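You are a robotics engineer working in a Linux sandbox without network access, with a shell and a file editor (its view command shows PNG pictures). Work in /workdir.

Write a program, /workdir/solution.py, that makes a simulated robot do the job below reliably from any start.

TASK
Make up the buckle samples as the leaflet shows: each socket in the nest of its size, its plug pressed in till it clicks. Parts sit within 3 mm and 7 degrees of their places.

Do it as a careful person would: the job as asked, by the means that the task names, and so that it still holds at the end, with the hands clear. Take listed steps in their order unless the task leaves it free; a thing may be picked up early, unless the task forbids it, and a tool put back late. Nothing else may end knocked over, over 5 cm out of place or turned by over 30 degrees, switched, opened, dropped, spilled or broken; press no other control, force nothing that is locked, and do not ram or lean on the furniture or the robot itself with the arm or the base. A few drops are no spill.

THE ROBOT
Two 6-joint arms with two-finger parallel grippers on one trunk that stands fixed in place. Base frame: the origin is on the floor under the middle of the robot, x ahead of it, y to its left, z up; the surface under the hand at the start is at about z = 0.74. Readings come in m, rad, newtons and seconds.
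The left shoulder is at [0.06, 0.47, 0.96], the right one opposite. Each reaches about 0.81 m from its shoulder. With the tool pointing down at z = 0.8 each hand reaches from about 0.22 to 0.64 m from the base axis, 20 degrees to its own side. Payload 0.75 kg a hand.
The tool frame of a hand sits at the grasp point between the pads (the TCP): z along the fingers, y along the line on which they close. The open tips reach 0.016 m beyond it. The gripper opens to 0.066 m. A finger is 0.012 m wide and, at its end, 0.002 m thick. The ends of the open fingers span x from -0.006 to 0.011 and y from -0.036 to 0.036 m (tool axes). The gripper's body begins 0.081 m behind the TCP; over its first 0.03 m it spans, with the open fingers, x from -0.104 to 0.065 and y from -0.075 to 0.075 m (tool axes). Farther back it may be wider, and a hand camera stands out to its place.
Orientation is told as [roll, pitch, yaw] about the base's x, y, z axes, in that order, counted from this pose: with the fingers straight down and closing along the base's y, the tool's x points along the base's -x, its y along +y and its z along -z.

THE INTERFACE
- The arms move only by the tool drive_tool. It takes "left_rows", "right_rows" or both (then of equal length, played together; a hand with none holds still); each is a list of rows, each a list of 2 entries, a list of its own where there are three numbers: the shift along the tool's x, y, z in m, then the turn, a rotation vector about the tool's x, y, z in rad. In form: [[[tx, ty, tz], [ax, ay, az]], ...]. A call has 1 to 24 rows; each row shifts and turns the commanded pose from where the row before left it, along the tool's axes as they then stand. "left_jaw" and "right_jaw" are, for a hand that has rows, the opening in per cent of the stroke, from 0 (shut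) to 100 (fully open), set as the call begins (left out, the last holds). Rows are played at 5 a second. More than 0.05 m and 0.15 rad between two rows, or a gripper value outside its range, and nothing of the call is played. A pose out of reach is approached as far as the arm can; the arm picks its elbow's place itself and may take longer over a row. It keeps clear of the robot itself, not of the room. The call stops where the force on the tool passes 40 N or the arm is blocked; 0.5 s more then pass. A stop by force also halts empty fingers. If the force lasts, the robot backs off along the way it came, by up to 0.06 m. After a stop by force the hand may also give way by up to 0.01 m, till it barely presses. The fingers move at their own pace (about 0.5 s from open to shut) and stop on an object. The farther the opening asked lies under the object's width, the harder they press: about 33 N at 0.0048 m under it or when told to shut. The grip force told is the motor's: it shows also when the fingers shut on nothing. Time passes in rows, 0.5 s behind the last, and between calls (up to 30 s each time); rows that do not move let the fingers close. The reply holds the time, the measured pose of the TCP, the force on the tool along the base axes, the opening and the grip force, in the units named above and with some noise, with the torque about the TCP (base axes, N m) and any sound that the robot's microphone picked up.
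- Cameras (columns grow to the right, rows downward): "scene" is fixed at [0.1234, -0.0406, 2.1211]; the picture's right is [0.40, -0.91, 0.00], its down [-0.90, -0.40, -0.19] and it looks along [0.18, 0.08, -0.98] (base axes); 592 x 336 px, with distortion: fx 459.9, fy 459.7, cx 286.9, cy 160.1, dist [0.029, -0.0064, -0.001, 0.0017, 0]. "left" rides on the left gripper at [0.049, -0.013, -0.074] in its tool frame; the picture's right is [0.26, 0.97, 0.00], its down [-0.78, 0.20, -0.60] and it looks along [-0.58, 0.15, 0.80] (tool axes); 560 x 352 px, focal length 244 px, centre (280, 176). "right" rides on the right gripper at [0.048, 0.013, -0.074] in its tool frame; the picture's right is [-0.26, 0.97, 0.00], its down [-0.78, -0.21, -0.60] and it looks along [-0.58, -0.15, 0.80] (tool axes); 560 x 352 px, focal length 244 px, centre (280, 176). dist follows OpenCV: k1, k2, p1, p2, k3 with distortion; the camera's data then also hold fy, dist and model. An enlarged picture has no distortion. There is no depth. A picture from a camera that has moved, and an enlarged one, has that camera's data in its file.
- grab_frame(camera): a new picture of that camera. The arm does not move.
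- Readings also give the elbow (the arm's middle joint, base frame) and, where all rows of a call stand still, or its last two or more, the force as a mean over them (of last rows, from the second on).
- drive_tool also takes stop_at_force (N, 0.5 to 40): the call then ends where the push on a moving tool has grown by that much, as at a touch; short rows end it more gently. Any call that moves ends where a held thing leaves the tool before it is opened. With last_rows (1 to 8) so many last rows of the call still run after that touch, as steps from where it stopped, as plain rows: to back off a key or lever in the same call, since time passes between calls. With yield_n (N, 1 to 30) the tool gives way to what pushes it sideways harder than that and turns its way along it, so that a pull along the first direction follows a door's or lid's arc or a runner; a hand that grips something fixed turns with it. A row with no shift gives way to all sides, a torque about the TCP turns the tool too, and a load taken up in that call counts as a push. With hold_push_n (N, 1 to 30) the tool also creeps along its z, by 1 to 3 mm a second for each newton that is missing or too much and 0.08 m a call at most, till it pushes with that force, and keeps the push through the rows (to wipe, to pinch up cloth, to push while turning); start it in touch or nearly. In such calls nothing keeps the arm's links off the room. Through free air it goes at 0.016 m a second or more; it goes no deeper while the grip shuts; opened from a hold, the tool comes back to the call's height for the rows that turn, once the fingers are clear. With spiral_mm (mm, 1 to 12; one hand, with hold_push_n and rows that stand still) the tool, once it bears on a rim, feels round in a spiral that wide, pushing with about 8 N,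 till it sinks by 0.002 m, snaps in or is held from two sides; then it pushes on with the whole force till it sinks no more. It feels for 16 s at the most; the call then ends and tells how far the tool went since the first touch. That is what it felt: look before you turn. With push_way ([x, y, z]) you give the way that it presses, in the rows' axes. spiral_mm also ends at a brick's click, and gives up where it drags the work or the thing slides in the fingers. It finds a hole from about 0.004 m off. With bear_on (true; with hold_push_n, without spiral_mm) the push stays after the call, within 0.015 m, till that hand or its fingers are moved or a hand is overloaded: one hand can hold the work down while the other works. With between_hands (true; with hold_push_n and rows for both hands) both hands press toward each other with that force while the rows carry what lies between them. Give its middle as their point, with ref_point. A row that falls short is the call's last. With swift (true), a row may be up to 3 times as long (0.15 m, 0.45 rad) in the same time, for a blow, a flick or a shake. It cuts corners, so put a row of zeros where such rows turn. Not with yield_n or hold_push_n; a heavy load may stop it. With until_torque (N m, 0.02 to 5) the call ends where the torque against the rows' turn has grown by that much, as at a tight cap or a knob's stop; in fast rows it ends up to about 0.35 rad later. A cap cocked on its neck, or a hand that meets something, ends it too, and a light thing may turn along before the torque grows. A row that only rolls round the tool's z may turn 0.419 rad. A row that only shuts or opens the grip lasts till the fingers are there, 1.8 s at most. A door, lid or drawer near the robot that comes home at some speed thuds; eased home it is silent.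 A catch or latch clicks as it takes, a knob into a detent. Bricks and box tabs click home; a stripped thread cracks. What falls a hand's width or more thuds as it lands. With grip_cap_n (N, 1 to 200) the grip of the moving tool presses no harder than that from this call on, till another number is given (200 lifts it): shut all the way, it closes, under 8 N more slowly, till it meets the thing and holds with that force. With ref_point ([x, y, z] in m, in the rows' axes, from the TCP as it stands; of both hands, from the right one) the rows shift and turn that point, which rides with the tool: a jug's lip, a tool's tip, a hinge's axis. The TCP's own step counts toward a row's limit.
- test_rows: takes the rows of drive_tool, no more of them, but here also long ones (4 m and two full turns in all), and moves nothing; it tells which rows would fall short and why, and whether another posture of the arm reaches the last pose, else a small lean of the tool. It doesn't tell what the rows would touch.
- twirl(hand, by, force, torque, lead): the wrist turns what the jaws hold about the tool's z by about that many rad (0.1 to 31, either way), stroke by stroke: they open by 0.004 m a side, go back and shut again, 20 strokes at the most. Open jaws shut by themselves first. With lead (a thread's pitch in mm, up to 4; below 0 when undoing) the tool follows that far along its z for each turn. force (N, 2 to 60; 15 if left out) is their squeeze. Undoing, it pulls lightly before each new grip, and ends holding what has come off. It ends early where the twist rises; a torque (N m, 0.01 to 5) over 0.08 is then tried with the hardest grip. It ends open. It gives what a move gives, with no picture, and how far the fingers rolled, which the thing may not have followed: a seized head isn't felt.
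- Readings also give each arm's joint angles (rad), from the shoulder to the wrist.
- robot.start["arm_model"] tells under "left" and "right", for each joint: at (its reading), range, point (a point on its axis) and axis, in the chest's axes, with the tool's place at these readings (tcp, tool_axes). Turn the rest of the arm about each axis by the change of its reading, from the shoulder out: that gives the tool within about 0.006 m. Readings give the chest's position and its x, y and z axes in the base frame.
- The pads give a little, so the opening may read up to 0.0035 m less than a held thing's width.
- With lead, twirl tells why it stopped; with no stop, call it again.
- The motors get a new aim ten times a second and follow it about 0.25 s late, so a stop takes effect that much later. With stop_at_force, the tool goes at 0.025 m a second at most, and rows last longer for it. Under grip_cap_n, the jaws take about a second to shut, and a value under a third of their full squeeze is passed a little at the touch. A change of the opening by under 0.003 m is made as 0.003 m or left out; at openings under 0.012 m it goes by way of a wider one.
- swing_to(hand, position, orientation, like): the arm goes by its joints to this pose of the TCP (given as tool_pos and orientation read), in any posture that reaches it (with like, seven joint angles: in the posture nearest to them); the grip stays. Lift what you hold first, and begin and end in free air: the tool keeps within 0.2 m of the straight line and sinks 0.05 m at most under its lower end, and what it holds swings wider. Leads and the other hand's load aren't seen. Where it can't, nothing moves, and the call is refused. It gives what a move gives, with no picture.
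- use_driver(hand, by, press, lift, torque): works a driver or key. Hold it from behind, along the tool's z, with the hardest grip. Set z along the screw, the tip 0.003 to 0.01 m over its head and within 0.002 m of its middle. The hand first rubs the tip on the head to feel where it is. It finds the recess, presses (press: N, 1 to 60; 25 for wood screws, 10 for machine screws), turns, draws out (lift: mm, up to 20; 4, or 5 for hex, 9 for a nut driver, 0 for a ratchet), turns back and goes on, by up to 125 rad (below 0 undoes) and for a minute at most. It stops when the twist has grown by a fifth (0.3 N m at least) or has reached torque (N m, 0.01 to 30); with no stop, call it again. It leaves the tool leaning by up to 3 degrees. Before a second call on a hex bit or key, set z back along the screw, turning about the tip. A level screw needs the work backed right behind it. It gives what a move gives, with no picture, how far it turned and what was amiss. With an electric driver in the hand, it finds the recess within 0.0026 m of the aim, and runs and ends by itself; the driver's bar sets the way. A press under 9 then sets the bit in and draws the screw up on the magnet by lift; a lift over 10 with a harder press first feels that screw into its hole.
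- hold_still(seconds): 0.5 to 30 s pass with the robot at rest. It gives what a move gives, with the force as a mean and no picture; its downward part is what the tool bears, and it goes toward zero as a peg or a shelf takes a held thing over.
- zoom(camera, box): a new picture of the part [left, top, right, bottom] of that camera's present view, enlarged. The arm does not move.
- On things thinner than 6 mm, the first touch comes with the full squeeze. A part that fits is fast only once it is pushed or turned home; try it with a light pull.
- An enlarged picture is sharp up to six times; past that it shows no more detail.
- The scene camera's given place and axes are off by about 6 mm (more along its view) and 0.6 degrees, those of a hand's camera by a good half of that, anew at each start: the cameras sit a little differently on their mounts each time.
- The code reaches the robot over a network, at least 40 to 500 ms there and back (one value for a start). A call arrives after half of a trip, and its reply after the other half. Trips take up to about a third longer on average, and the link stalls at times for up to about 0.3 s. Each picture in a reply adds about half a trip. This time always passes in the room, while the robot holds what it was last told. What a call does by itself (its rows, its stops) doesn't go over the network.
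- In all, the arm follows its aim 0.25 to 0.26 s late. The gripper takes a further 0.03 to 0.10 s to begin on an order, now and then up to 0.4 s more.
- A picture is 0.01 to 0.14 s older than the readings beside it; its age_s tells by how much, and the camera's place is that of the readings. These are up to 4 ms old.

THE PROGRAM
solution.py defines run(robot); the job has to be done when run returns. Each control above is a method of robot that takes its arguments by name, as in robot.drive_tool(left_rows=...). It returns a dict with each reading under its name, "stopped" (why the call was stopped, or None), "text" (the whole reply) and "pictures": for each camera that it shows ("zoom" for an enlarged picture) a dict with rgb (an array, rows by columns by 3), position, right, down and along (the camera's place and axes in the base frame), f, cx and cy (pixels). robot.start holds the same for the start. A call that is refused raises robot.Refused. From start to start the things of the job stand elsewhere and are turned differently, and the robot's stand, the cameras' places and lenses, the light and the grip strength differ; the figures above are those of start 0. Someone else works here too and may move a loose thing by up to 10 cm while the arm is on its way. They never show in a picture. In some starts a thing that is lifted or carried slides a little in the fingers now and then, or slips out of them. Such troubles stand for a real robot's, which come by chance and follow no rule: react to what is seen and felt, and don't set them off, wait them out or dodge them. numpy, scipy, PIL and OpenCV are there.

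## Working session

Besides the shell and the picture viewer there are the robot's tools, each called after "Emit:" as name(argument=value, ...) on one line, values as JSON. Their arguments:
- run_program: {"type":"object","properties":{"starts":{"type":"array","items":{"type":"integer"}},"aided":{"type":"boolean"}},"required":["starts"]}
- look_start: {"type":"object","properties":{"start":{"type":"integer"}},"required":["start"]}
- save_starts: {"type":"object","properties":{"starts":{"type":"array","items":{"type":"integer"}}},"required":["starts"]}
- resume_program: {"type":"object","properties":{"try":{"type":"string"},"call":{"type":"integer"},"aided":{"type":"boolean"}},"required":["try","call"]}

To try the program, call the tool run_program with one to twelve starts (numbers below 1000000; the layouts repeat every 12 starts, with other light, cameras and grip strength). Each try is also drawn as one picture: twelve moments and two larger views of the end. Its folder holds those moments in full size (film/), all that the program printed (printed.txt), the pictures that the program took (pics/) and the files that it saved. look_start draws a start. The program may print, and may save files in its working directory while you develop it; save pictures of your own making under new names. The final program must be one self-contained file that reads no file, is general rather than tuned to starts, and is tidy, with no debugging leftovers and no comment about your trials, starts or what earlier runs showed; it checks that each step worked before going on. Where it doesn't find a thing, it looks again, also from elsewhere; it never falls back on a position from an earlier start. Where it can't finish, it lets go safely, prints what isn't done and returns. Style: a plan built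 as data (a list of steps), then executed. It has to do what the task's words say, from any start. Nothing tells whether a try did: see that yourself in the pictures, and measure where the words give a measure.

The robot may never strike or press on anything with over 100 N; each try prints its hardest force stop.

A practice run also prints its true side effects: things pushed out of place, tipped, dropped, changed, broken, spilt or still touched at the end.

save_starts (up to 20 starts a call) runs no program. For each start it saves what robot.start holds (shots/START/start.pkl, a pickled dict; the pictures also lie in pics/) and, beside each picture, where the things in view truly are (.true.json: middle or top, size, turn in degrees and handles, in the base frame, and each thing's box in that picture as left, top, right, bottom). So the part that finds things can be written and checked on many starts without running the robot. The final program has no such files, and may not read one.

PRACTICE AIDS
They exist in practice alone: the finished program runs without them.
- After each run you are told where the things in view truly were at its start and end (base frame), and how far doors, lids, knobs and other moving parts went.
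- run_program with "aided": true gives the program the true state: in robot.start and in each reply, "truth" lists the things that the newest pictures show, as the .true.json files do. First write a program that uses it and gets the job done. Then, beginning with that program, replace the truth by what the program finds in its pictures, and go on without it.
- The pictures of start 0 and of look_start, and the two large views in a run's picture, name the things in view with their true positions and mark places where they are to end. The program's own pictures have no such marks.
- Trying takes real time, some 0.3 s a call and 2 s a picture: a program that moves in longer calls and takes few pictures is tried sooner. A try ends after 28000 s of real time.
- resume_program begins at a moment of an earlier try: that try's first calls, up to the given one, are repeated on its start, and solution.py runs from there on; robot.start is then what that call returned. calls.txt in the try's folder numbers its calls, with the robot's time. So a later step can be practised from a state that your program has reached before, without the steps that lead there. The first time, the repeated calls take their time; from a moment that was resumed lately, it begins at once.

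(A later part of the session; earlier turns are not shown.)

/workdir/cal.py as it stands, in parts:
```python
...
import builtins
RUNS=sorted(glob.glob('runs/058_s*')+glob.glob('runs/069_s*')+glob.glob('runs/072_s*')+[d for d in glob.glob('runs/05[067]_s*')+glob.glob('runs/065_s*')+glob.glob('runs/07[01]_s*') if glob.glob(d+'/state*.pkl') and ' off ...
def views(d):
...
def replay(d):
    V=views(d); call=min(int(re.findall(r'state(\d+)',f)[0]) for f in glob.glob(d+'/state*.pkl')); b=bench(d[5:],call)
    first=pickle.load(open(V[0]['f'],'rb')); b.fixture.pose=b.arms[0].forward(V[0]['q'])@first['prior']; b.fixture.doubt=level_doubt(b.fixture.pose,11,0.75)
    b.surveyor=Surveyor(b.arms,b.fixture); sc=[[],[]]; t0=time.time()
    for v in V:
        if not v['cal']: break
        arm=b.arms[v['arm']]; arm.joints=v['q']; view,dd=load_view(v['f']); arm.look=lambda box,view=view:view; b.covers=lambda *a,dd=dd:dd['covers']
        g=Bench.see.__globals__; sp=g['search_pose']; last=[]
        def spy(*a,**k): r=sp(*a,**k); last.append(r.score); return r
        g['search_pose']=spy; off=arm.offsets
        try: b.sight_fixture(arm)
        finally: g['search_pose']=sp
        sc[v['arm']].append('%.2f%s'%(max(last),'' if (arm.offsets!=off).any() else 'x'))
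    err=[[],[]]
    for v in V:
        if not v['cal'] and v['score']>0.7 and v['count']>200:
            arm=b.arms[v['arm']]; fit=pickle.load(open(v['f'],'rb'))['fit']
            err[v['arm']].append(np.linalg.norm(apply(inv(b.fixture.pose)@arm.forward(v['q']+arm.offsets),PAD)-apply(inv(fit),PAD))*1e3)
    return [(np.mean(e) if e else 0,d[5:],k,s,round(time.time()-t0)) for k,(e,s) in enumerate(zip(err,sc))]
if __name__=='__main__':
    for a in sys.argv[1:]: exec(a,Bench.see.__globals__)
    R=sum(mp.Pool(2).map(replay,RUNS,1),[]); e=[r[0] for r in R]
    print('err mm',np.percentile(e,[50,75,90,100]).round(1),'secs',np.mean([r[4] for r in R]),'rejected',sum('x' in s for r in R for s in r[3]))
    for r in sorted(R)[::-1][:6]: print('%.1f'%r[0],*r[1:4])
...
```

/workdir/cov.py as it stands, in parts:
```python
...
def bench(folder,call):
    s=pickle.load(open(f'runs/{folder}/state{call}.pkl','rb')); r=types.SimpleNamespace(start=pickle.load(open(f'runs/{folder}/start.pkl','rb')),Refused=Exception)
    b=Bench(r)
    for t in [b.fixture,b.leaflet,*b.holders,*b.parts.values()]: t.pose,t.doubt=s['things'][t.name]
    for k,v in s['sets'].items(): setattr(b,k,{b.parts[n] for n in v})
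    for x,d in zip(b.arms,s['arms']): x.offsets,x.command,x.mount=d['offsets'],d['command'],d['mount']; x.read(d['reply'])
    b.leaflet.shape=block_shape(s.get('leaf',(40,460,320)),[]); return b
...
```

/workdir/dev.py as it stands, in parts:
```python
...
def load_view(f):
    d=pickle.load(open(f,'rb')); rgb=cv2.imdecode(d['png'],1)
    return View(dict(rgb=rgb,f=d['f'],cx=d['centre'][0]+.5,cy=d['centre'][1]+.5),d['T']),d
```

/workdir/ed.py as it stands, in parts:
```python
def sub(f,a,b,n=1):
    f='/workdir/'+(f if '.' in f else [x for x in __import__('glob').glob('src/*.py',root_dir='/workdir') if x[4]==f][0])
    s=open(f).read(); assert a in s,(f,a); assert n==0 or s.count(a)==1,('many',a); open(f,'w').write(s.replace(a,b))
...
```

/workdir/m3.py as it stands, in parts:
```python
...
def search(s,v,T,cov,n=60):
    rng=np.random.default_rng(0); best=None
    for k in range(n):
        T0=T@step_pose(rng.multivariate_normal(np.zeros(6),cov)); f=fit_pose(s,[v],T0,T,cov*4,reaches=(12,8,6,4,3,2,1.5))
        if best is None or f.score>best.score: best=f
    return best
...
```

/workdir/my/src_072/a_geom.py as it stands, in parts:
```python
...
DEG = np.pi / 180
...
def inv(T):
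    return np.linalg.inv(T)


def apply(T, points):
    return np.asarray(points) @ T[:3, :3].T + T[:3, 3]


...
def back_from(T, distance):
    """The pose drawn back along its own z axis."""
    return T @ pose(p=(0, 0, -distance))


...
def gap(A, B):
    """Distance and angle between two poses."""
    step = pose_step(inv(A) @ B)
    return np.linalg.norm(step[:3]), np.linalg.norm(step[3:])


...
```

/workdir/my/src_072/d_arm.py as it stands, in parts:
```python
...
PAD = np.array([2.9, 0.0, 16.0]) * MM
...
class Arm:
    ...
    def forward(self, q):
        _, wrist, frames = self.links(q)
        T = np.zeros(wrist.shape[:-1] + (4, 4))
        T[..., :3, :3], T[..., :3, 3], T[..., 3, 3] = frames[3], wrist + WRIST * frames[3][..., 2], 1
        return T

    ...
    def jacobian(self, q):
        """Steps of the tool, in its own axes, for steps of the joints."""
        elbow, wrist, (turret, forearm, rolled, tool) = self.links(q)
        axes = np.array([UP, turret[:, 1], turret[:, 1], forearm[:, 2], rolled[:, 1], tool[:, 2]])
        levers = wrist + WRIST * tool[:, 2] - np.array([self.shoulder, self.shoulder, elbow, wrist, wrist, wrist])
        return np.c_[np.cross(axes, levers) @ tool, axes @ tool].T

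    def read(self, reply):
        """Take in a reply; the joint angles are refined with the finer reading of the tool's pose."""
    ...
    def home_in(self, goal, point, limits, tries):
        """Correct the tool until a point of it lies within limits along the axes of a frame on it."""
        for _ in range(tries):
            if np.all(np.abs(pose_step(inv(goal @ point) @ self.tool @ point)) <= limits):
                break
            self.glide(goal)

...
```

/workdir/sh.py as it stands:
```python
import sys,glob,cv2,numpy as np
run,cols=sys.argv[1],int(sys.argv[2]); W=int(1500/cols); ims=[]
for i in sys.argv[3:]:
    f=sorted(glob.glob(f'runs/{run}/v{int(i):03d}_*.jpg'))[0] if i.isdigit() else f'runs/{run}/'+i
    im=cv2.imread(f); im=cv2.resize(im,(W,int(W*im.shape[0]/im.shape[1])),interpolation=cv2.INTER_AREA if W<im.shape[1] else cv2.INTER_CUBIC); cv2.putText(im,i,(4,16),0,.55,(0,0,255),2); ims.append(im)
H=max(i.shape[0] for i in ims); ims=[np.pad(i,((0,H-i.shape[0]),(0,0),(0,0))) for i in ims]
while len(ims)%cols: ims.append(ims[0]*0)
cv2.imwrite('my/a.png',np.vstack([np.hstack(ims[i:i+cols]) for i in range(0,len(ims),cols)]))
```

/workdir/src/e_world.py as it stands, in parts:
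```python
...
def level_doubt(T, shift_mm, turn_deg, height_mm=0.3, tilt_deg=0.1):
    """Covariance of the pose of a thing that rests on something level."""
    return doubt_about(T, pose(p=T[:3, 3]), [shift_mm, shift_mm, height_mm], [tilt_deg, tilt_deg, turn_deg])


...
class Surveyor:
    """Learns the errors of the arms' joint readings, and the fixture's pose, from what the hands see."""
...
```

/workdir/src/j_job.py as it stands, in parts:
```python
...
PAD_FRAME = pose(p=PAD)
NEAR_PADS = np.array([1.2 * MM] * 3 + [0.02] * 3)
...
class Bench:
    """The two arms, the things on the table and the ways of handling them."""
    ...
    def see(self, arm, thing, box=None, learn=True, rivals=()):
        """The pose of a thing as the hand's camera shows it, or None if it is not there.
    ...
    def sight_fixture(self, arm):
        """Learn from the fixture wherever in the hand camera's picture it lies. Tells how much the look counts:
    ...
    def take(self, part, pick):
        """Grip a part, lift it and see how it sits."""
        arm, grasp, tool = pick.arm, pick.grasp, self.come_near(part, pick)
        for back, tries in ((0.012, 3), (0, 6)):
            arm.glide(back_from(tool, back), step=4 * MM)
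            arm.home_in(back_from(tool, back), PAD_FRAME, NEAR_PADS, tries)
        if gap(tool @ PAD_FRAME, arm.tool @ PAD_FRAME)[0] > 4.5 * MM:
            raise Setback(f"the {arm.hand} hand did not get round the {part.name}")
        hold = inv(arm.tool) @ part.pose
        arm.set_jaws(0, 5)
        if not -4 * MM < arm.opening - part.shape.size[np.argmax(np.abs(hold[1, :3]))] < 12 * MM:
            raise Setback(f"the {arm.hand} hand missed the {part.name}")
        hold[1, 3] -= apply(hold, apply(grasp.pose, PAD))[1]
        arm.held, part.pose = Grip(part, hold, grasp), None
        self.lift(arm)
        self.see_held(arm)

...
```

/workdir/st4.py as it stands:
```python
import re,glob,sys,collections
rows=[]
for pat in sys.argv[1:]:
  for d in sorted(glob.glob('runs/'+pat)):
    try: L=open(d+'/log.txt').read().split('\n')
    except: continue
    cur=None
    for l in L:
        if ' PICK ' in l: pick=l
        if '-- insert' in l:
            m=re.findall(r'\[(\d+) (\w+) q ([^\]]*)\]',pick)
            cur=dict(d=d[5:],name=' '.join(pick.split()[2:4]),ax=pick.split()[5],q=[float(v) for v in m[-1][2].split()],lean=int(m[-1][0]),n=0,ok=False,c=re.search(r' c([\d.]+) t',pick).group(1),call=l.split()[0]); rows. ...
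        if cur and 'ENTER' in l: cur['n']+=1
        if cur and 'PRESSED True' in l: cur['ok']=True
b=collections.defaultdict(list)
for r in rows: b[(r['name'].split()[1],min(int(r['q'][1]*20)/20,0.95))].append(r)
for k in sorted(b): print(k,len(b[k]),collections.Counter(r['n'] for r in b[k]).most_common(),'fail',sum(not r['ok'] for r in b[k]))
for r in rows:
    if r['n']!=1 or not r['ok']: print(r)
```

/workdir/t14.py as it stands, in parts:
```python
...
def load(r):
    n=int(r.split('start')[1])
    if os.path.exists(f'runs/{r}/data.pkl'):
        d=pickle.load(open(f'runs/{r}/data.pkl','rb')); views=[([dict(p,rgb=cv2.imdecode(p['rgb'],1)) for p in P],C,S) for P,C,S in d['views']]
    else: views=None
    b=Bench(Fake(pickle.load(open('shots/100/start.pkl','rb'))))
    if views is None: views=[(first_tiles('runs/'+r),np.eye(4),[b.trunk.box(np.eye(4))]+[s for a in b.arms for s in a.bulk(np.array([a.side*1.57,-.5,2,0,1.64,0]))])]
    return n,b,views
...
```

```bash
cd /workdir && cp -r src my/src_073; for d in runs/073_*; do echo "$d $(grep -o 'sight_fixture search fixture [0-9.]*' $d/log.txt | awk '{printf $4" "}') $(grep -o 'offsets.*\]\]' $d/log.txt | sed 's/\.0//g')"; done; python3 st4.py '073*'; for d in 233 245 269 224; do echo == $d; grep -n -B9 -A6 '!! locate\|!! take' runs/073_start$d/log.txt | cut -c1-190 | grep -v forced | head -24; done
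```

```text
runs/073_start224 0.64 0.65 0.67 0.85 0.91 0.87  offsets [[-3, 1, 2, 21, 46, 15], [12, 3, -3, -7, 2, 48]]
runs/073_start225 0.79 0.88 0.88 0.74 0.92 0.69  offsets [[-16, 3, -4, 14, -25, 14], [-3, 0, 5, -10, 9, -54]]
runs/073_start226 0.75 0.88 0.93 0.71 0.91 0.64  offsets [[6, 4, -9, -46, -13, -5], [16, 3, 2, -62, 1, -25]]
runs/073_start228 0.72 0.82 0.85 0.73 0.82 0.64  offsets [[14, -1, 1, -39, 9, 13], [15, 8, -8, -26, 1, 43]]
runs/073_start230 0.75 0.88 0.89 0.78 0.87 0.58 0.88  offsets [[8, 7, -3, -3, 3, -7], [11, 5, -6, -9, -16, 33]]
runs/073_start232 0.71 0.88 0.88 0.80 0.86 0.76  offsets [[-17, 3, -2, 28, -21, 3], [28, 7, -6, -70, -5, -0]]
runs/073_start233 0.74 0.85 0.83 0.86 0.89 0.84  offsets [[-19, 1, 3, 50, 5, -12], [-48, 0, -10, 123, 56, 27]]
runs/073_start236 0.69 0.74 0.68 0.80 0.86 0.80  offsets [[-2, 4, -3, 22, 49, 16], [10, 1, 1, -3, 1, 50]]
runs/073_start245 0.66 0.79 0.65 0.82 0.87 0.92  offsets [[-19, -1, 6, 51, 4, -13], [-47, -5, -2, 120, 48, 31]]
runs/073_start257 0.80 0.90 0.81 0.83 0.88 0.90  offsets [[-19, 1, 3, 52, 3, -11], [-49, -2, -5, 123, 49, 27]]
runs/073_start269 0.84 0.89 0.76 0.80 0.84 0.84  offsets [[-19, 2, 2, 53, 2, -17], [-49, -3, -5, 121, 51, 27]]
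runs/073_start7205 0.71 0.88 0.83 0.82 0.86 0.90  offsets [[-20, 2, 3, 50, 2, -15], [-50, -1, -7, 124, 54, 25]]
('plug', 0.75) 2 [(1, 2)] fail 0
('plug', 0.8) 5 [(1, 5)] fail 0
('plug', 0.85) 11 [(1, 11)] fail 0
('plug', 0.9) 4 [(1, 4)] fail 0
('plug', 0.95) 38 [(1, 36), (2, 2)] fail 0
('socket', 0.75) 3 [(1, 3)] fail 0
('socket', 0.8) 4 [(1, 4)] fail 0
('socket', 0.85) 23 [(1, 23)] fail 0
('socket', 0.9) 5 [(1, 5)] fail 0
('socket', 0.95) 25 [(1, 25)] fail 0
{'d': '073_start233', 'name': 'red plug', 'ax': 'E', 'q': [0.86, 1.68, 2.02, 0.98, -2.59], 'lean': 75, 'n': 2, 'ok': True, 'c': '2.7', 'call': 'c280'}
{'d': '073_start236', 'name': 'green plug', 'ax': 'F', 'q': [0.77, 1.37, -0.85, 0.93, 1.71], 'lean': 40, 'n': 2, 'ok': True, 'c': '1.0', 'call': 'c447'}
== 233
145-c237    v75 see search fixture 0.84 257 [0.3 -0.0 -0.0 | 0.0 0.1 0.0]
146-c238    v76 see search red socket 0.80 235 [0.8 0.4 -1.1 | -0.1 -0.1 -0.0]
147-c238 -- seat red plug real 540 cpu 79
148-c238 -- seat red socket real 540 cpu 79
149-c250 v77 stock t3.9 missing [] eye [ 0.08 -0.07  2.09]
150-c250 PICK red plug left E skew0 op+12 [10 hi q 0.87 1.24 -0.19 1.10 -1.14] [80 lo q 0.91 1.67 2.09 1.07 -2.66] c1.9 t0.0 at [0.419 0.108 0.746] up 1
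151-c252    v78 see search red plug 0.78 479 [0.5 -0.7 -0.0 | -0.1 -0.3 0.1]
152-c252 -- take real 573 cpu 85
153-c254    v79 see search red plug 0.07 538 [-0.0 0.4 0.1 | 0.0 0.6 -0.0]
154:c254 !! take Setback the red plug is not where it seemed to be
155-c254 !! move Setback the red plug is not where it seemed to be
156-c254 !! seat Setback the red plug is not where it seemed to be
157-c254 -- recover real 575 cpu 85
158-c254 -- let_go real 575 cpu 85
159-c255   jaws 54.7 -> 54.7, 0 N
160-c256 -- seat red plug real 577 cpu 85
== 245
49-c80    v31 see search fixture 0.90 406 [-0.5 -0.4 -0.8 | -0.2 0.2 0.0]
50-c81    v32 see search white socket 0.70 225 [-0.3 0.1 -1.0 | 0.2 0.1 0.1]
51-c81 -- seat white plug real 292 cpu 46
52-c81 -- seat white socket real 292 cpu 46
53-c91 v33 stock t5.4 missing [] eye [0.18 0.17 1.75]
54-c91 PICK white plug right E skew0 op+12 [0 hi q 0.73 1.50 0.00 0.91 0.53] fetch c4.1 t0.0 at [ 0.483 -0.268  0.745] up 1
55-c93    v34 see search white plug 0.84 445 [-1.1 -0.4 0.9 | -0.1 0.1 -0.1]
56-c93 -- take real 326 cpu 54
57-c95    v35 see search white plug 0.02 479 [0.3 -0.0 -0.1 | 0.0 -0.0 0.0]
58:c95 !! take Setback the white plug is not where it seemed to be
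59-c95 !! move Setback the white plug is not where it seemed to be
60-c95 !! seat Setback the white plug is not where it seemed to be
61-c95 -- recover real 329 cpu 54
62-c95 -- let_go real 329 cpu 54
63-c96   jaws 50.1 -> 49.9, 0 N
64-c97 -- seat white plug real 330 cpu 54
== 269
140-c227    v71 see search fixture 0.88 313 [-0.0 -0.1 -0.4 | -0.0 0.1 0.0]
141-c228    v72 see search red socket 0.77 225 [-0.2 0.3 -0.8 | -0.2 0.3 0.2]
142-c228 -- seat red plug real 529 cpu 78
143-c228 -- seat red socket real 529 cpu 78
144-c239 v73 stock t4.5 missing [] eye [0.31 0.01 1.8 ]
145-c239 PICK red plug left E skew0 op+12 [10 hi q 0.87 1.24 -0.18 1.10 -1.14] [80 lo q 0.91 1.67 2.09 1.07 -2.65] c1.9 t0.0 at [0.42  0.108 0.746] up 1
146-c241    v74 see search red plug 0.78 501 [-0.3 -1.3 0.4 | -0.1 0.1 0.1]
147-c241 -- take real 569 cpu 84
148-c243    v75 see search red plug 0.03 495 [-0.0 -0.0 -0.0 | 0.0 -0.0 -0.0]
149:c243 !! take Setback the red plug is not where it seemed to be
150-c243 !! move Setback the red plug is not where it seemed to be
151-c243 !! seat Setback the red plug is not where it seemed to be
152-c243 -- recover real 572 cpu 84
153-c243 -- let_go real 572 cpu 84
154-c244   jaws 55.0 -> 55.1, 0 N
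155-c245 -- seat red plug real 574 cpu 84
== 224
246-c336    v124 see search blue plug 0.93 300 [0.2 0.4 -1.0 | 0.2 -0.1 0.3]
247-c336 -- seat green socket real 824 cpu 128
248-c345 v125 stock t3.4 missing [] eye [ 0.26 -0.08  1.72]
249-c345 PICK green socket left F skew0 op+12 [5 lo q 1.03 0.79 0.09 1.32 -1.60] [5 lo q 0.91 0.99 -0.08 1.20 1.03] c0.6 t0.0 at [0.638 0.496 0.764] up 2
250-c348    v126 see search green socket 0.77 336 [2.0 -2.6 -1.0 | -0.1 0.1 1.5]
251-c348 -- take real 847 cpu 133
252-c350    v127 see search green socket 0.71 503 [0.4 -0.5 0.2 | -0.1 0.0 -0.0]
253-c354   home_in [-0.4 -3.1 -3.0 | 0.7 -0.1 -0.1]
254-c361   home_in [-0.1 -1.4 -5.2 | 0.2 0.1 -0.1]
255:c361 !! take Setback the left hand did not get round the green socket
256-c361 !! move Setback the left hand did not get round the green socket
257-c361 !! seat Setback the left hand did not get round the green socket
258-c361 -- recover real 854 cpu 134
259-c361 -- let_go real 854 cpu 134
260-c362   jaws 32.3 -> 32.3, 0 N
261-c363 -- seat green socket real 855 cpu 134
```

```bash
cd /workdir && cat > cal2.py <<'EOF'
from cal import *
RUNS=sorted(glob.glob('runs/073_s*')+glob.glob('runs/069_s*'))
def offs(d): return np.array(eval(re.search(r'offsets (\[\[.*\]\])',open(d+'/log.txt').read())[1]))/1000
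ALL=np.concatenate([offs(d) for d in RUNS if 'start221' not in d])
def replay2(i):
    d=RUNS[i%len(RUNS)]; rng=np.random.default_rng(i)
    V=views(d); call=min(int(re.findall(r'state(\d+)',f)[0]) for f in glob.glob(d+'/state*.pkl')); b=bench(d[5:],call)
    own=offs(d) if 'start221' not in d else offs('runs/073_start233')
    tgt=np.array([(lambda v:v/np.linalg.norm(b.arms[k].jacobian([0,.7,1.3,0,1.1,0])[3:]@v)*rng.uniform(5,8)*DEG)(ALL[rng.integers(len(ALL))]*rng.choice([-1,1])+0.4*ALL[rng.integers(len(ALL))]*rng.choice([-1,1])) for k in (0,1)])
    first=pickle.load(open(V[0]['f'],'rb')); b.fixture.pose=b.arms[0].forward(V[0]['q'])@first['prior']; b.fixture.doubt=level_doubt(b.fixture.pose,11,0.75)
    for v in V: v['q']=v['q']+own[v['arm']]-tgt[v['arm']]
    b.surveyor=Surveyor(b.arms,b.fixture); sc=[[],[]]
    for v in V:
        if not v['cal']: break
        arm=b.arms[v['arm']]; arm.joints=v['q']; view,dd=load_view(v['f']); arm.look=lambda box,view=view:view; b.covers=lambda *a,dd=dd:dd['covers']
        g=Bench.see.__globals__; sp=g['search_pose']; last=[]
        def spy(*a,**k): r=sp(*a,**k); last.append(r.score); return r
        g['search_pose']=spy
        try: r=b.sight_fixture(arm)
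        finally: g['search_pose']=sp
        sc[v['arm']].append('%.2f/%.2f%s'%(max(last),v['score'],'' if r else 'x'))
    err=[[],[]]
    for v in V:
        if not v['cal'] and v['score']>0.7 and v['count']>200:
            arm=b.arms[v['arm']]; fit=pickle.load(open(v['f'],'rb'))['fit']
            err[v['arm']].append(np.linalg.norm(apply(inv(b.fixture.pose)@arm.forward(v['q']+arm.offsets),PAD)-apply(inv(fit),PAD))*1e3)
    return [(np.mean(e) if e else 0,d[5:],k,s,(tgt[k]*1e3).round()) for k,(e,s) in enumerate(zip(err,sc))]
if __name__=='__main__':
    for a in sys.argv[2:]: exec(a,Bench.see.__globals__)
    R=sum(mp.Pool(2).map(replay2,range(int(sys.argv[1])),1),[]); e=[r[0] for r in R]
    print('err mm',np.percentile(e,[50,75,90,100]).round(1),'n',len(e),'>4mm',sum(x>4 for x in e),'rejected',sum('x' in s for r in R for s in r[3]))
    for r in sorted(R,key=lambda r:-r[0])[:12]: print('%.1f'%r[0],*r[1:])
EOF
time python3 cal2.py 48
```

```text
err mm [ 1.5  1.9  2.8 83. ] n 96 >4mm 5 rejected 6
83.0 069_start221 1 ['0.50/0.56', '0.40/0.39x', '0.36/0.42x', '0.49/0.80'] [ 113.   82.  -50. -108.   27.   82.]
72.7 069_start221 1 ['0.55/0.56', '0.40/0.39x', '0.29/0.42x', '0.59/0.80'] [-114.  -11.    9.   97.   68. -176.]
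34.3 069_start217 0 ['0.37/0.65x', '0.74/0.80', '0.42/0.85'] [167.  97. -34. -76.  34. 196.]
33.1 073_start245 0 ['0.40/0.66x', '0.71/0.79', '0.46/0.65'] [-147.  -91.   32.   51.  -42. -159.]
4.1 069_start216 0 ['0.68/0.70', '0.86/0.90', '0.90/0.90'] [ 114.   80.  -30.  -53. -135.   53.]
3.6 069_start222 0 ['0.80/0.80', '0.85/0.85', '0.87/0.87'] [ 30.  -2.   5. -50.  32. -31.]
3.5 069_start217 1 ['0.61/0.63', '0.87/0.88', '0.55/0.56'] [ 14.   3.   4. -26. -74. -56.]
3.2 073_start225 0 ['0.79/0.79', '0.88/0.88', '0.88/0.88'] [ 34.  16.   9. -56.  29. 114.]
3.1 069_start222 0 ['0.80/0.80', '0.85/0.85', '0.87/0.87'] [-38.  -1.  -8.  91.  39.  20.]
2.9 073_start228 1 ['0.74/0.73', '0.82/0.82', '0.63/0.64'] [36. -9. 32. 62. 75. 69.]
2.8 069_start218 0 ['0.73/0.73', '0.81/0.81', '0.82/0.82'] [  7. -17.  26.  71.  37.  23.]
2.4 073_start257 1 ['0.83/0.83', '0.88/0.88', '0.87/0.90'] [-86.  14.   0. 113. -82. -87.]
real	1m47.331s
user	3m30.073s
sys	0m0.396s
```

```bash
cd /workdir && awk '{c=substr($1,2)+0} c>=349 && c<=375' runs/073_start224/trace.txt; sed -n 261,275p runs/073_start224/log.txt | cut -c1-200; grep -A6 "PICK green socket" runs/073_start236/log.txt | cut -c1-200; grep -h -B2 "did not get round" runs/0{58,69,72}_*/log.txt | grep home_in; python3 sh.py 073_start224 2 126 127
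```

```text
c349 l 6 q 0.014 1.021 0.735 0.065 1.335 -1.641 p 0.651 0.491 0.812 F 3 0 3 w 24.3
c351 l 4 q 0.016 1.035 0.747 0.065 1.314 -1.641 p 0.651 0.491 0.800 F 4 -0 3 w 24.3
c352 l 2 q 0.016 1.030 0.761 0.070 1.306 -1.641 p 0.650 0.493 0.799 F 21 1 -4 w 24.3
c353 l 2 q 0.019 1.026 0.754 0.061 1.314 -1.642 p 0.650 0.493 0.802 F -4 -1 -3 w 24.3
c354 l 2 q 0.019 1.028 0.745 0.068 1.307 -1.644 p 0.653 0.494 0.805 F -1 0 1 w 24.3
c355 l 5 q 0.019 1.044 0.763 0.063 1.286 -1.642 p 0.650 0.493 0.790 F 4 -1 2 w 24.3
c356 l 2 q 0.021 1.049 0.759 0.066 1.286 -1.644 p 0.651 0.495 0.789 F -6 0 2 w 24.3
c357 l 2 q 0.021 1.049 0.757 0.066 1.297 -1.644 p 0.649 0.495 0.789 F 11 0 -4 w 24.3
c358 l 2 q 0.021 1.047 0.763 0.066 1.285 -1.644 p 0.650 0.495 0.788 F 20 1 -3 w 24.3
c359 l 2 q 0.021 1.044 0.756 0.066 1.293 -1.644 p 0.651 0.495 0.792 F -6 -1 -3 w 24.3
c360 l 2 q 0.021 1.047 0.773 0.066 1.278 -1.644 p 0.649 0.495 0.785 F 10 0 0 w 24.3
c361 l 2 q 0.021 1.042 0.749 0.065 1.299 -1.644 p 0.652 0.495 0.795 F -6 -0 -2 w 24.3
c362 l 3 q 0.021 1.044 0.747 0.065 1.292 -1.644 p 0.654 0.495 0.796 F 6 0 -2 w 32.3
c363 l 7 q 0.017 1.002 0.723 0.065 1.365 -1.644 p 0.652 0.493 0.826 F 8 -0 -3 w 32.3
c364 l 3 q 0.017 0.960 0.724 0.063 1.408 -1.642 p 0.648 0.492 0.851 F 12 1 -3 w 32.3
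c365 l 24 q -1.401 -0.354 1.857 0.017 1.607 -0.202 p 0.107 0.217 1.083 F 1 -5 3 w 32.3
c366 l 4 q -1.585 -0.518 2.000 0.012 1.639 -0.019 p 0.060 0.264 1.077 F 0 -5 5 w 32.3
c367 l 0 q -1.576 -0.503 2.002 0.002 1.637 -0.003 p 0.060 0.262 1.073 F -1 -0 3 w 32.3
c373 l 24 q -0.351 0.745 0.901 0.271 1.497 -1.438 p 0.592 0.332 0.925 F -15 5 -2 w 65.9
c374 l 6 q -0.094 1.004 0.674 0.323 1.468 -1.738 p 0.647 0.478 0.850 F -19 3 -0 w 65.9
c363 -- seat green socket real 855 cpu 134
c372 v128 stock t3.6 missing [] eye [ 0.26 -0.08  1.72]
c372 PICK green socket left F skew0 op+12 [20 lo q 1.06 0.76 0.35 1.37 -1.76] [20 lo q 0.83 1.20 -0.37 0.98 1.28] c1.4 t0.0 at [0.638 0.496 0.764] up 2
c375    v129 see search green socket 0.84 335 [1.9 -2.7 -0.2 | -0.1 -0.0 1.1]
c375 -- take real 882 cpu 139
c377    v130 see search green socket 0.79 373 [-0.2 -0.2 0.1 | -0.0 -0.0 0.2]
c378   home_in [1.1 0.7 0.8 | 0.0 0.2 0.3]
c382   home_in [0.2 0.8 1.0 | -0.3 -0.1 -0.2]
c383   jaws 0.0 -> 11.2, 27 N
c385    v131 see_held fit green socket 0.80 405 [0.5 0.0 0.5 | 0.4 -0.2 0.1]
c385    v132 see_held search green socket 0.80 408 [0.4 -0.0 0.8 | 0.5 -0.3 0.1]
c385 -- insert real 889 cpu 140
c390    v133 see_held fit green socket 0.76 403 [0.0 -0.0 -0.1 | -0.2 0.2 0.0]
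c390    v134 see_held search green socket 0.76 403 [0.1 -0.0 -0.2 | -0.2 0.3 0.1]
c391    v135 see search fixture 0.73 231 [0.7 -0.3 1.0 | 0.0 -0.0 -0.1]
c385 PICK green socket left F skew0 op+12 [5 lo q 1.03 0.78 0.09 1.33 -1.61] [5 lo q 0.92 0.98 -0.08 1.20 1.03] c0.6 t0.0 at [0.639 0.495 0.764] up 2
c388    v128 see search green socket 0.77 337 [2.8 -2.2 -1.0 | -0.3 0.0 1.0]
c388 -- take real 903 cpu 143
c390    v129 see search green socket 0.80 350 [-0.1 -0.3 0.1 | -0.2 0.2 0.1]
c394   home_in [0.9 0.2 2.4 | 0.0 0.1 0.1]
c399   home_in [0.3 0.1 1.1 | -0.1 -0.0 0.0]
c400   jaws 0.0 -> 11.0, 33 N
c266   home_in [0.7 0.7 0.4 | 0.0 0.2 0.0]
c271   home_in [0.3 -2.8 -3.9 | 0.5 -0.1 0.0]
c356   home_in [0.4 1.0 -0.6 | 0.0 0.2 -0.0]
c363   home_in [3.2 2.4 2.8 | -0.2 0.2 0.4]
```

View /workdir/my/a.png

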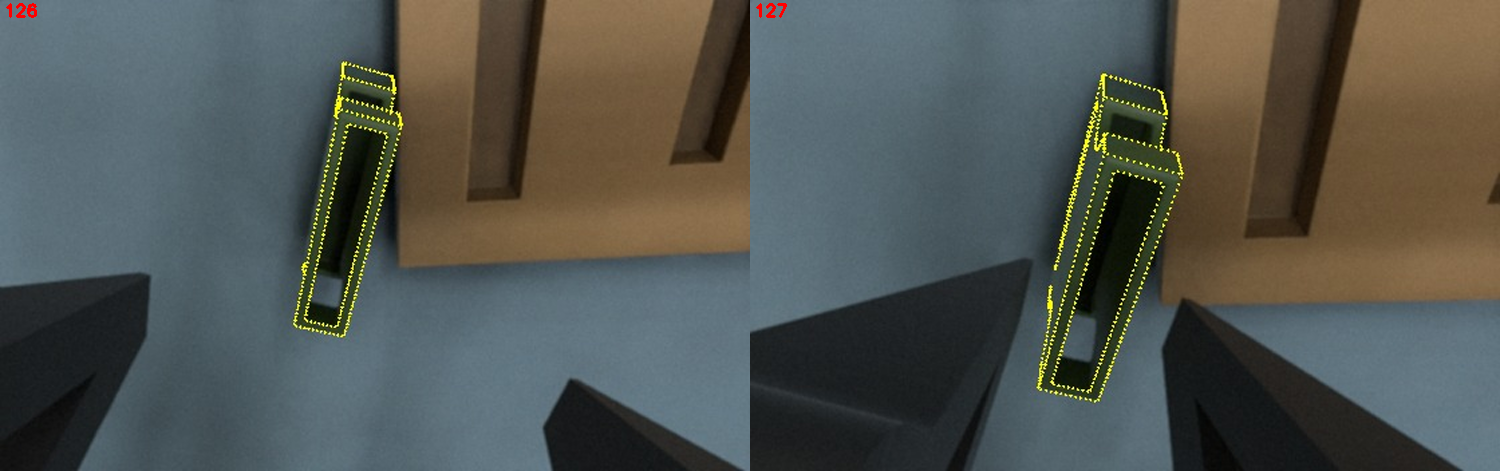

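```bash
cd /workdir && python3 - <<'EOF'
from ed import *
sub('j','''            arm.home_in(back_from(tool, back), PAD_FRAME, NEAR_PADS, tries)
        if gap(''','''            arm.home_in(back_from(tool, back), PAD_FRAME, NEAR_PADS, tries)
        arm.home_in(tool, PAD_FRAME, 2 * NEAR_PADS, 3)
        if gap(''')
EOF
cat src/a_geom.py src/b_shapes.py src/g_travel.py
```

```text
"""Make up five side-release buckle samples on their fixture, in the leaflet's order."""
from collections import defaultdict, namedtuple
from contextlib import suppress
from functools import lru_cache
from itertools import chain, product, takewhile

import cv2
import numpy as np
from scipy.spatial import ConvexHull
from scipy.spatial.transform import Rotation

MM = 1e-3
DEG = np.pi / 180
TABLE_Z = 0.74
UP = np.array([0.0, 0.0, 1.0])
HANDS = ("left", "right")


# ------------------------------------------------------------------ poses

def rot(axis, angle):
    """Rotation about the x, y or z axis (0, 1, 2); angle may be an array."""
    c, s = np.cos(angle), np.sin(angle)
    i, j = (axis + 1) % 3, (axis + 2) % 3
    R = np.zeros(np.shape(angle) + (3, 3))
    R[..., axis, axis] = 1
    R[..., i, i] = R[..., j, j] = c
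    R[..., j, i], R[..., i, j] = s, -s
    return R


def pose(R=None, p=(0, 0, 0)):
    T = np.eye(4)
    T[:3, 3] = p
    if R is not None:
        T[:3, :3] = R
    return T


def inv(T):
    return np.linalg.inv(T)


def apply(T, points):
    return np.asarray(points) @ T[:3, :3].T + T[:3, 3]


def shifted(T, offset):
    """The pose (or stack of poses) moved along the outer frame's axes."""
    T = np.array(T)
    T[..., :3, 3] += offset
    return T


def back_from(T, distance):
    """The pose drawn back along its own z axis."""
    return T @ pose(p=(0, 0, -distance))


def step_pose(step):
    """Pose from a shift and a rotation vector."""
    return pose(Rotation.from_rotvec(step[3:]).as_matrix(), step[:3])


def pose_step(T):
    return np.r_[T[:3, 3], Rotation.from_matrix(T[:3, :3]).as_rotvec()]


def gap(A, B):
    """Distance and angle between two poses."""
    step = pose_step(inv(A) @ B)
    return np.linalg.norm(step[:3]), np.linalg.norm(step[3:])


def blend(A, B, share):
    return A @ step_pose(share * pose_step(inv(A) @ B))


def adjoint(T):
    """Turns a small step in T's own axes into the same step of the outer frame."""
    A = np.zeros((6, 6))
    A[:3, :3] = A[3:, 3:] = T[:3, :3]
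    A[:3, 3:] = np.cross(T[:3, 3], T[:3, :3].T).T
    return A


def spread(shift_mm, turn_deg):
    """Covariance of a pose step from its standard deviations."""
    return np.diag(np.r_[np.ones(3) * shift_mm * MM, np.ones(3) * turn_deg * DEG] ** 2)


def unit(v):
    return v / np.linalg.norm(v, axis=-1, keepdims=True)


# ------------------------------------------------------------------ shapes (drawn in mm)

def box_corners(xs, ys, zs):
    return np.array(list(product(xs, ys, zs)), float)


def box_solid(T, xs, ys, zs):
    """The planes round a box that is given in the axes of a pose."""
    low, high = np.transpose([xs, ys, zs])
    return np.c_[np.vstack([np.eye(3), -np.eye(3)]), np.r_[-high, low]] @ inv(T)


def rectangle(x0, x1, y0, y1):
    return [(x0, y0), (x1, y0), (x1, y1), (x0, y1)]


def arc(cx, cy, rx, ry, a0, a1, n):
    return [(cx + rx * np.cos(a), cy + ry * np.sin(a)) for a in np.linspace(a0, a1, n) * DEG]


def mirrored(half):
    """Closed outline from its right half, given from bottom to top."""
    return list(half) + [(-x, y) for x, y in half[::-1]]


class Shape:
    """Points on a thing's edges, for fitting it to pictures, and convex solids that hide them."""

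    def __init__(self, size, spacing, sharing=0.8):
        self.size = np.array(size) * MM
        self.spacing, self.sharing = spacing, sharing
        self.hulls, self.rows = [], []

    def edge(self, a, b, n1, n2, sharp=True, radius=0.0):
        """A straight edge between two faces; a smooth one shows only as a silhouette.
        The points of a long edge share its errors, so each of them weighs less."""
        a, b = np.array(a, float), np.array(b, float)
        count = max(1, round(np.linalg.norm(b - a) / self.spacing))
        for share in (np.arange(count) + 0.5) / count:
            self.rows.append(np.r_[(a + share * (b - a)) * MM, unit(b - a), n1, n2, sharp,
                                   radius * MM, min(1.0, (12 / count) ** self.sharing)])

    def marking(self, outline, axis, level, side):
        """An outline on the face that looks along the y or z axis, to the given side."""
        normal = np.eye(3)[axis] * side
        points = np.insert(np.array(outline, float), axis, level, axis=1)
        for a, b in zip(points, np.roll(points, -1, axis=0)):
            self.edge(a, b, normal, normal)

    def prism(self, outline, axis, levels, radius=0.0):
        """Edges of an anticlockwise outline drawn out along the y or z axis."""
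        flat = np.array(outline, float)
        along = unit(np.roll(flat, -1, axis=0) - flat)
        normals = np.insert(along[:, ::-1] * [1, -1], axis, 0, axis=1)
        way = np.eye(3)[axis]
        for i, normal in enumerate(normals):
            a, b = (np.insert(flat[k % len(flat)], axis, 0) for k in (i, i + 1))
            for side, level in zip((-1, 1), levels):
                self.edge(a + way * level, b + way * level, normal, way * side, True, radius)
            before = normals[i - 1]
            sharp = before @ normal < 0.5
            self.edge(a + way * levels[0], a + way * levels[1], before, normal, sharp, radius * sharp)

    def slab(self, outline, half_thickness):
        """A convex solid from an outline in x and z."""
        self.hulls.append([(x, y, z) for x, z in outline for y in (-half_thickness, half_thickness)])

    def done(self):
        rows = np.array(self.rows)
        self.points, self.tangents, self.n1, self.n2 = (rows[:, i:i + 3] for i in (0, 3, 6, 9))
        self.sharp, self.radii, self.weights = rows[:, 12] > 0, rows[:, 13:14], rows[:, 14]
        self.hulls = [np.array(hull) * MM for hull in self.hulls]
        self.solids = [np.unique(ConvexHull(hull).equations.round(7), axis=0) for hull in self.hulls]
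        self.corners = box_corners(*zip(-self.size / 2, self.size / 2))
        return self


WEBBING = {"white": 20, "red": 25, "blue": 32, "green": 38, "black": 50}
FIXTURE_SIZE = (328.7, 64.85, 22.0)
NEST_LINE, NEST_DEPTH, NEST_PLAY = 8.4, 12.0, 0.68
HEAD, PRONG_STEP = 23.0, 2.7


def width_of(colour):
    return WEBBING[colour] + 10.0


def thickness_of(colour):
    return 9.25 + 0.08 * WEBBING[colour]


def nest_centres():
    """Distance of each nest from the middle of the fixture, along it."""
    ends = np.cumsum([width_of(colour) + 19 for colour in WEBBING]) - 164.5
    return {colour: end - width_of(colour) / 2 for colour, end in zip(WEBBING, ends)}


def socket_shape(colour):
    """x across, y through the faces, z towards the mouth."""
    web = WEBBING[colour]
    x, y, z = width_of(colour) / 2, thickness_of(colour) / 2, 16 + 0.2 * web
    shape = Shape((2 * x, 2 * y, 2 * z), 1.0)
    notch = arc(x, 4.5, 5.35, z - 13.66, 270, 90, 9)
    half = arc(x - 2.9, 2.9 - z, 2.9, 2.9, -90, 0, 4) + notch + [(x, z)]
    shape.prism(mirrored(half), 1, (-y, y), 0.52)
    for side in (-1, 1):
        shape.marking(rectangle(-web / 2, web / 2, 4.0 - z, 8.8 - z), 1, side * y, side)
    shape.marking(rectangle(2.05 - x, x - 2.05, 2.2 - y, y - 2.2), 2, z, 1)
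    for piece in [half[:5], half[-2:]] + [notch[i:i + 3:2] for i in range(0, 8, 2)]:
        shape.slab(mirrored(piece), y)
    return shape.done()


def plug_shape(colour):
    """x across, y through the faces, z from the prongs to the head."""
    web = WEBBING[colour]
    x, y, z = width_of(colour) / 2, thickness_of(colour) / 2, 19.5 + 0.2 * web
    neck = z - HEAD
    shape = Shape((2 * x, 2 * y, 2 * z), 1.0)
    head = mirrored([(x, neck)] + arc(x - 4, z - 4, 4, 4, 0, 90, 5))
    shape.prism(head, 1, (-y, y), 0.27)
    shape.slab(head, y)
    for side, top in product((-1, 1), (4.35, 11.9)):
        shape.marking(rectangle(-web / 2, web / 2, z - top - 3.8, z - top), 1, side * y, side)
    guide = mirrored([(0.6, -z), (2.85, 2.7 - z), (2.85, neck - 0.5)])
    latch = [(x - 5.6, -z), (x - 2.8, 2.7 - z), (x - 0.65, neck - 12.7), (x - 0.65, neck - 10.8),
             (x - 2.85, neck - 10.8), (x - 2.85, neck - 0.5), (x - 5.0, neck - 0.5), (x - 7.9, 2.7 - z)]
    for outline in (guide, latch, [(-a, b) for a, b in latch[::-1]]):
        shape.prism(outline, 1, (PRONG_STEP - y, y - PRONG_STEP))
    shape.slab(guide, y - PRONG_STEP)
    for side, piece in product((-1, 1), (latch[:4] + latch[7:], latch[4:])):
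        shape.slab([(side * a, b) for a, b in piece], y - PRONG_STEP)
    return shape.done()


def block_shape(size, pockets):
    """A block with rectangles (middle x, middle y, length, breadth) in its top."""
    x, y, z = np.array(size) / 2
    shape = Shape(size, 1.5, 0.4)
    shape.prism(rectangle(-x, x, -y, y), 2, (-z, z))
    shape.slab(rectangle(-x, x, -z, z), y)
    for u, v, length, breadth in pockets:
        shape.marking(rectangle(u - length / 2, u + length / 2, v - breadth / 2, v + breadth / 2), 2, z, 1)
    return shape.done()


def fixture_shape():
    """x from the smallest nest to the largest, y from the labels to the nests."""
    nests = [(u, NEST_LINE, width_of(colour) + NEST_PLAY, thickness_of(colour) + NEST_PLAY)
             for colour, u in nest_centres().items()]
    labels = [(u, NEST_LINE - 28.8, 36.0, 14.0) for u in nest_centres().values()]
    return block_shape(FIXTURE_SIZE, nests + labels)


def holder_shape(kind):
    """x along the row of pockets."""
    height, breadth = (36, 7.4) if kind == "plug" else (16, 12.8)
    return block_shape((240, 84, height), [(u, 0, breadth, 34) for u in range(-96, 97, 48)])


def finger_corner(side, near, outer, back, opening):
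    """A point on a finger's edge, so far back from its tip, in the tool's axes."""
    x = 7.8 + 0.205 * back if near else -2.0 - 0.362 * back
    y = opening / 2 + (2.2 + 0.425 * back if outer else 0.1 * back)
    return np.array([x, side * y, 16.0 - back])


def fingers_shape(opening):
    shape = Shape((1, 1, 1), 1.5)
    for side in (-1, 1):
        across = [unit(np.array([-1, 0, 0.362])), unit(np.array([1, 0, 0.205]))]
        faces = [unit(np.array([0, -side, -0.1])), unit(np.array([0, side, 0.425]))]
        for near, outer in product((0, 1), (0, 1)):
            ends = [finger_corner(side, near, outer, back, opening) for back in (0, 36)]
            shape.edge(*ends, across[near], faces[outer], False)
        for outer in (0, 1):
            ends = [finger_corner(side, near, outer, 0, opening) for near in (0, 1)]
            shape.edge(*ends, faces[outer], UP, False)
        shape.hulls.append([finger_corner(side, *corner, opening) for corner in product((0, 1), (0, 1), (0, 54))])
        shape.hulls.append([(x, side * (opening / 2 + y), z) for y in (5.5, 27.5) for x, z in
                            ((19, -36), (26, -43), (29, -50), (25, -58), (-27, -58), (-21, -36))])
    return shape.done()


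# ------------------------------------------------------------------ getting about

SAFE_Z = 0.836
TRUNK_FRONT, TRUNK_TOP = 0.195, 0.865
REST_TURNS = ((1.57, 0.0), (2.3, 0.05), (0.0, 0.05))
REST_FOLDS = (((-0.5, 2.0, 0, 1.64), 0.0), ((-1.1, 2.5, 0, 1.0), 0.1))


def dip(poses, points):
    """How far points riding on poses lie under the height at which they pass over everything."""
    x, z = (poses[..., k, :3] @ points.T + poses[..., k, 3:] for k in (0, 2))
    return np.max(np.interp(x, (TRUNK_FRONT, TRUNK_FRONT + 0.03), (TRUNK_TOP + 0.01, SAFE_Z)) - z, axis=-1).clip(0)


def outline_of(arm, coarse):
    """Points on the hand and on what it holds, with the room that each should have."""
    points, room = hand_points(round(arm.opening, 3), coarse)
    if arm.held:
        skin = apply(arm.held.pose, skin_of(arm.held.part))
        points, room = np.vstack([points, skin]), np.r_[room, np.full(len(skin), MM)]
    return points, room


def raised(arm, T):
    """A pose above T, drawn in towards the shoulder as far as need be, with the hand over all loose things."""
    rise = dip(T, outline_of(arm, True)[0])
    inward = unit((arm.shoulder - T[:3, 3]) * [1, 1, 0])
    for share in (0, 0.15, 0.3, 0.6, 1.0):
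        above = shifted(T, rise * (UP + share * inward))
        if arm.inverse(above)[2] > min(0.72, arm.inverse(T)[2]) - 1e-6:
            break
    return above


def arch(arm, start, end):
    """Joint angles from one posture to another, lifted wherever the hand would dip."""
    points = outline_of(arm, True)[0]
    count = int(max(np.abs(end - start).max() / 0.11, gap(arm.forward(start), arm.forward(end))[0] / 0.03,
                    np.abs(end - start)[[0, 3, 5]].sum() / 0.13, np.abs(end - start)[[1, 2, 4]].sum() / 0.13)) + 2
    path = start + np.outer(np.arange(1, count + 1) / count, end - start)
    for _ in range(3):
        poses = arm.forward(path)
        reach = np.linalg.norm(poses[:, :2, 3] - arm.shoulder[:2], axis=1)
        path[:-1, 1] -= (dip(poses, points) / reach.clip(0.25))[:-1]
    return path


def home_angles(arm, eye):
    """The posture of rest in which the arm hides least of the table from an eye."""
    spots = np.array(list(product(np.arange(0.24, 0.75, 0.03), np.arange(-0.42, 0.47, 0.03), [TABLE_Z])))
    postures = [(np.array([arm.side * turn, *fold, 0]), extra + more) for turn, extra in REST_TURNS
                for fold, more in REST_FOLDS]
    return min(postures, key=lambda item: hidden(spots, eye, arm.bulk(item[0]), 0).mean() + item[1])[0]


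def travel(arm, end, things, **options):
    """Go over the top of everything to a posture that lies high enough itself."""
    if not np.all(np.isfinite(end)):
        raise Setback(f"the {arm.hand} arm cannot reach so far")
    if dip(arm.tool, outline_of(arm, True)[0]) > 0.008:
        arm.glide(raised(arm, arm.tool), step=0.015)
    start = arm.angles
    middle = np.array([(start[0] + end[0]) / 2, 0.2, 1.7, (start[3] + end[3]) / 2, 1.2, (start[5] + end[5]) / 2])
    paths = [arch(arm, start, end), np.vstack([arch(arm, start, middle), arch(arm, middle, end)])]
    tall = [thing for thing in things if thing.pose is not None and thing.kind == "leaflet"]
    points, room = outline_of(arm, False)
    arm.follow(max(paths, key=lambda path: min(0.01, room_left(arm.forward(path), points, room, tall))), **options)


def sees(arm, points):
    """Whether the hand's camera has points, given in the tool's axes, well inside its picture."""
    local = apply(inv(arm.mount), points)
    return np.all(np.abs(local[..., :2]) * arm.focus < (HAND_PICTURE / 2 - 45) * local[..., 2:], axis=-1)


def lookout(arm, tool, point, things):
    """A high pose from which the camera sees a point and the hand can come down to a tool pose."""
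    points, room = outline_of(arm, False)
    upright = np.cross(tool[:3, 2], -UP)
    found = []
    for share, back in product((0, 0.2, 0.4, 0.6, 0.8), (0.0, 0.02, 0.04, 0.06, 0.09, 0.12)):
        turn = Rotation.from_rotvec(share * upright).as_matrix()
        T = pose(turn, point - turn @ point) @ back_from(tool, back)
        T = shifted(T, UP * dip(T, points))
        way = np.array([blend(T, tool, k / 5) for k in range(6)])
        q = arm.inverse(way)
        if np.all(arm.allows(q)) and np.abs(np.diff(q, axis=0)).max() < 0.5:
            distance, angle = gap(T, tool)
            stretch = max(0, 0.4 - q[:, 4].min()) + max(0, 0.75 - q[0, 2])
            found.append((distance + 0.1 * angle + 0.3 * stretch + (not sees(arm, apply(inv(T), point))), way))
    found.sort(key=lambda item: item[0])
    clear = (way[0] for _, way in found if room_left(way[:-1], points, room, things) > 0)
    return next(clear, raised(arm, tool))
```

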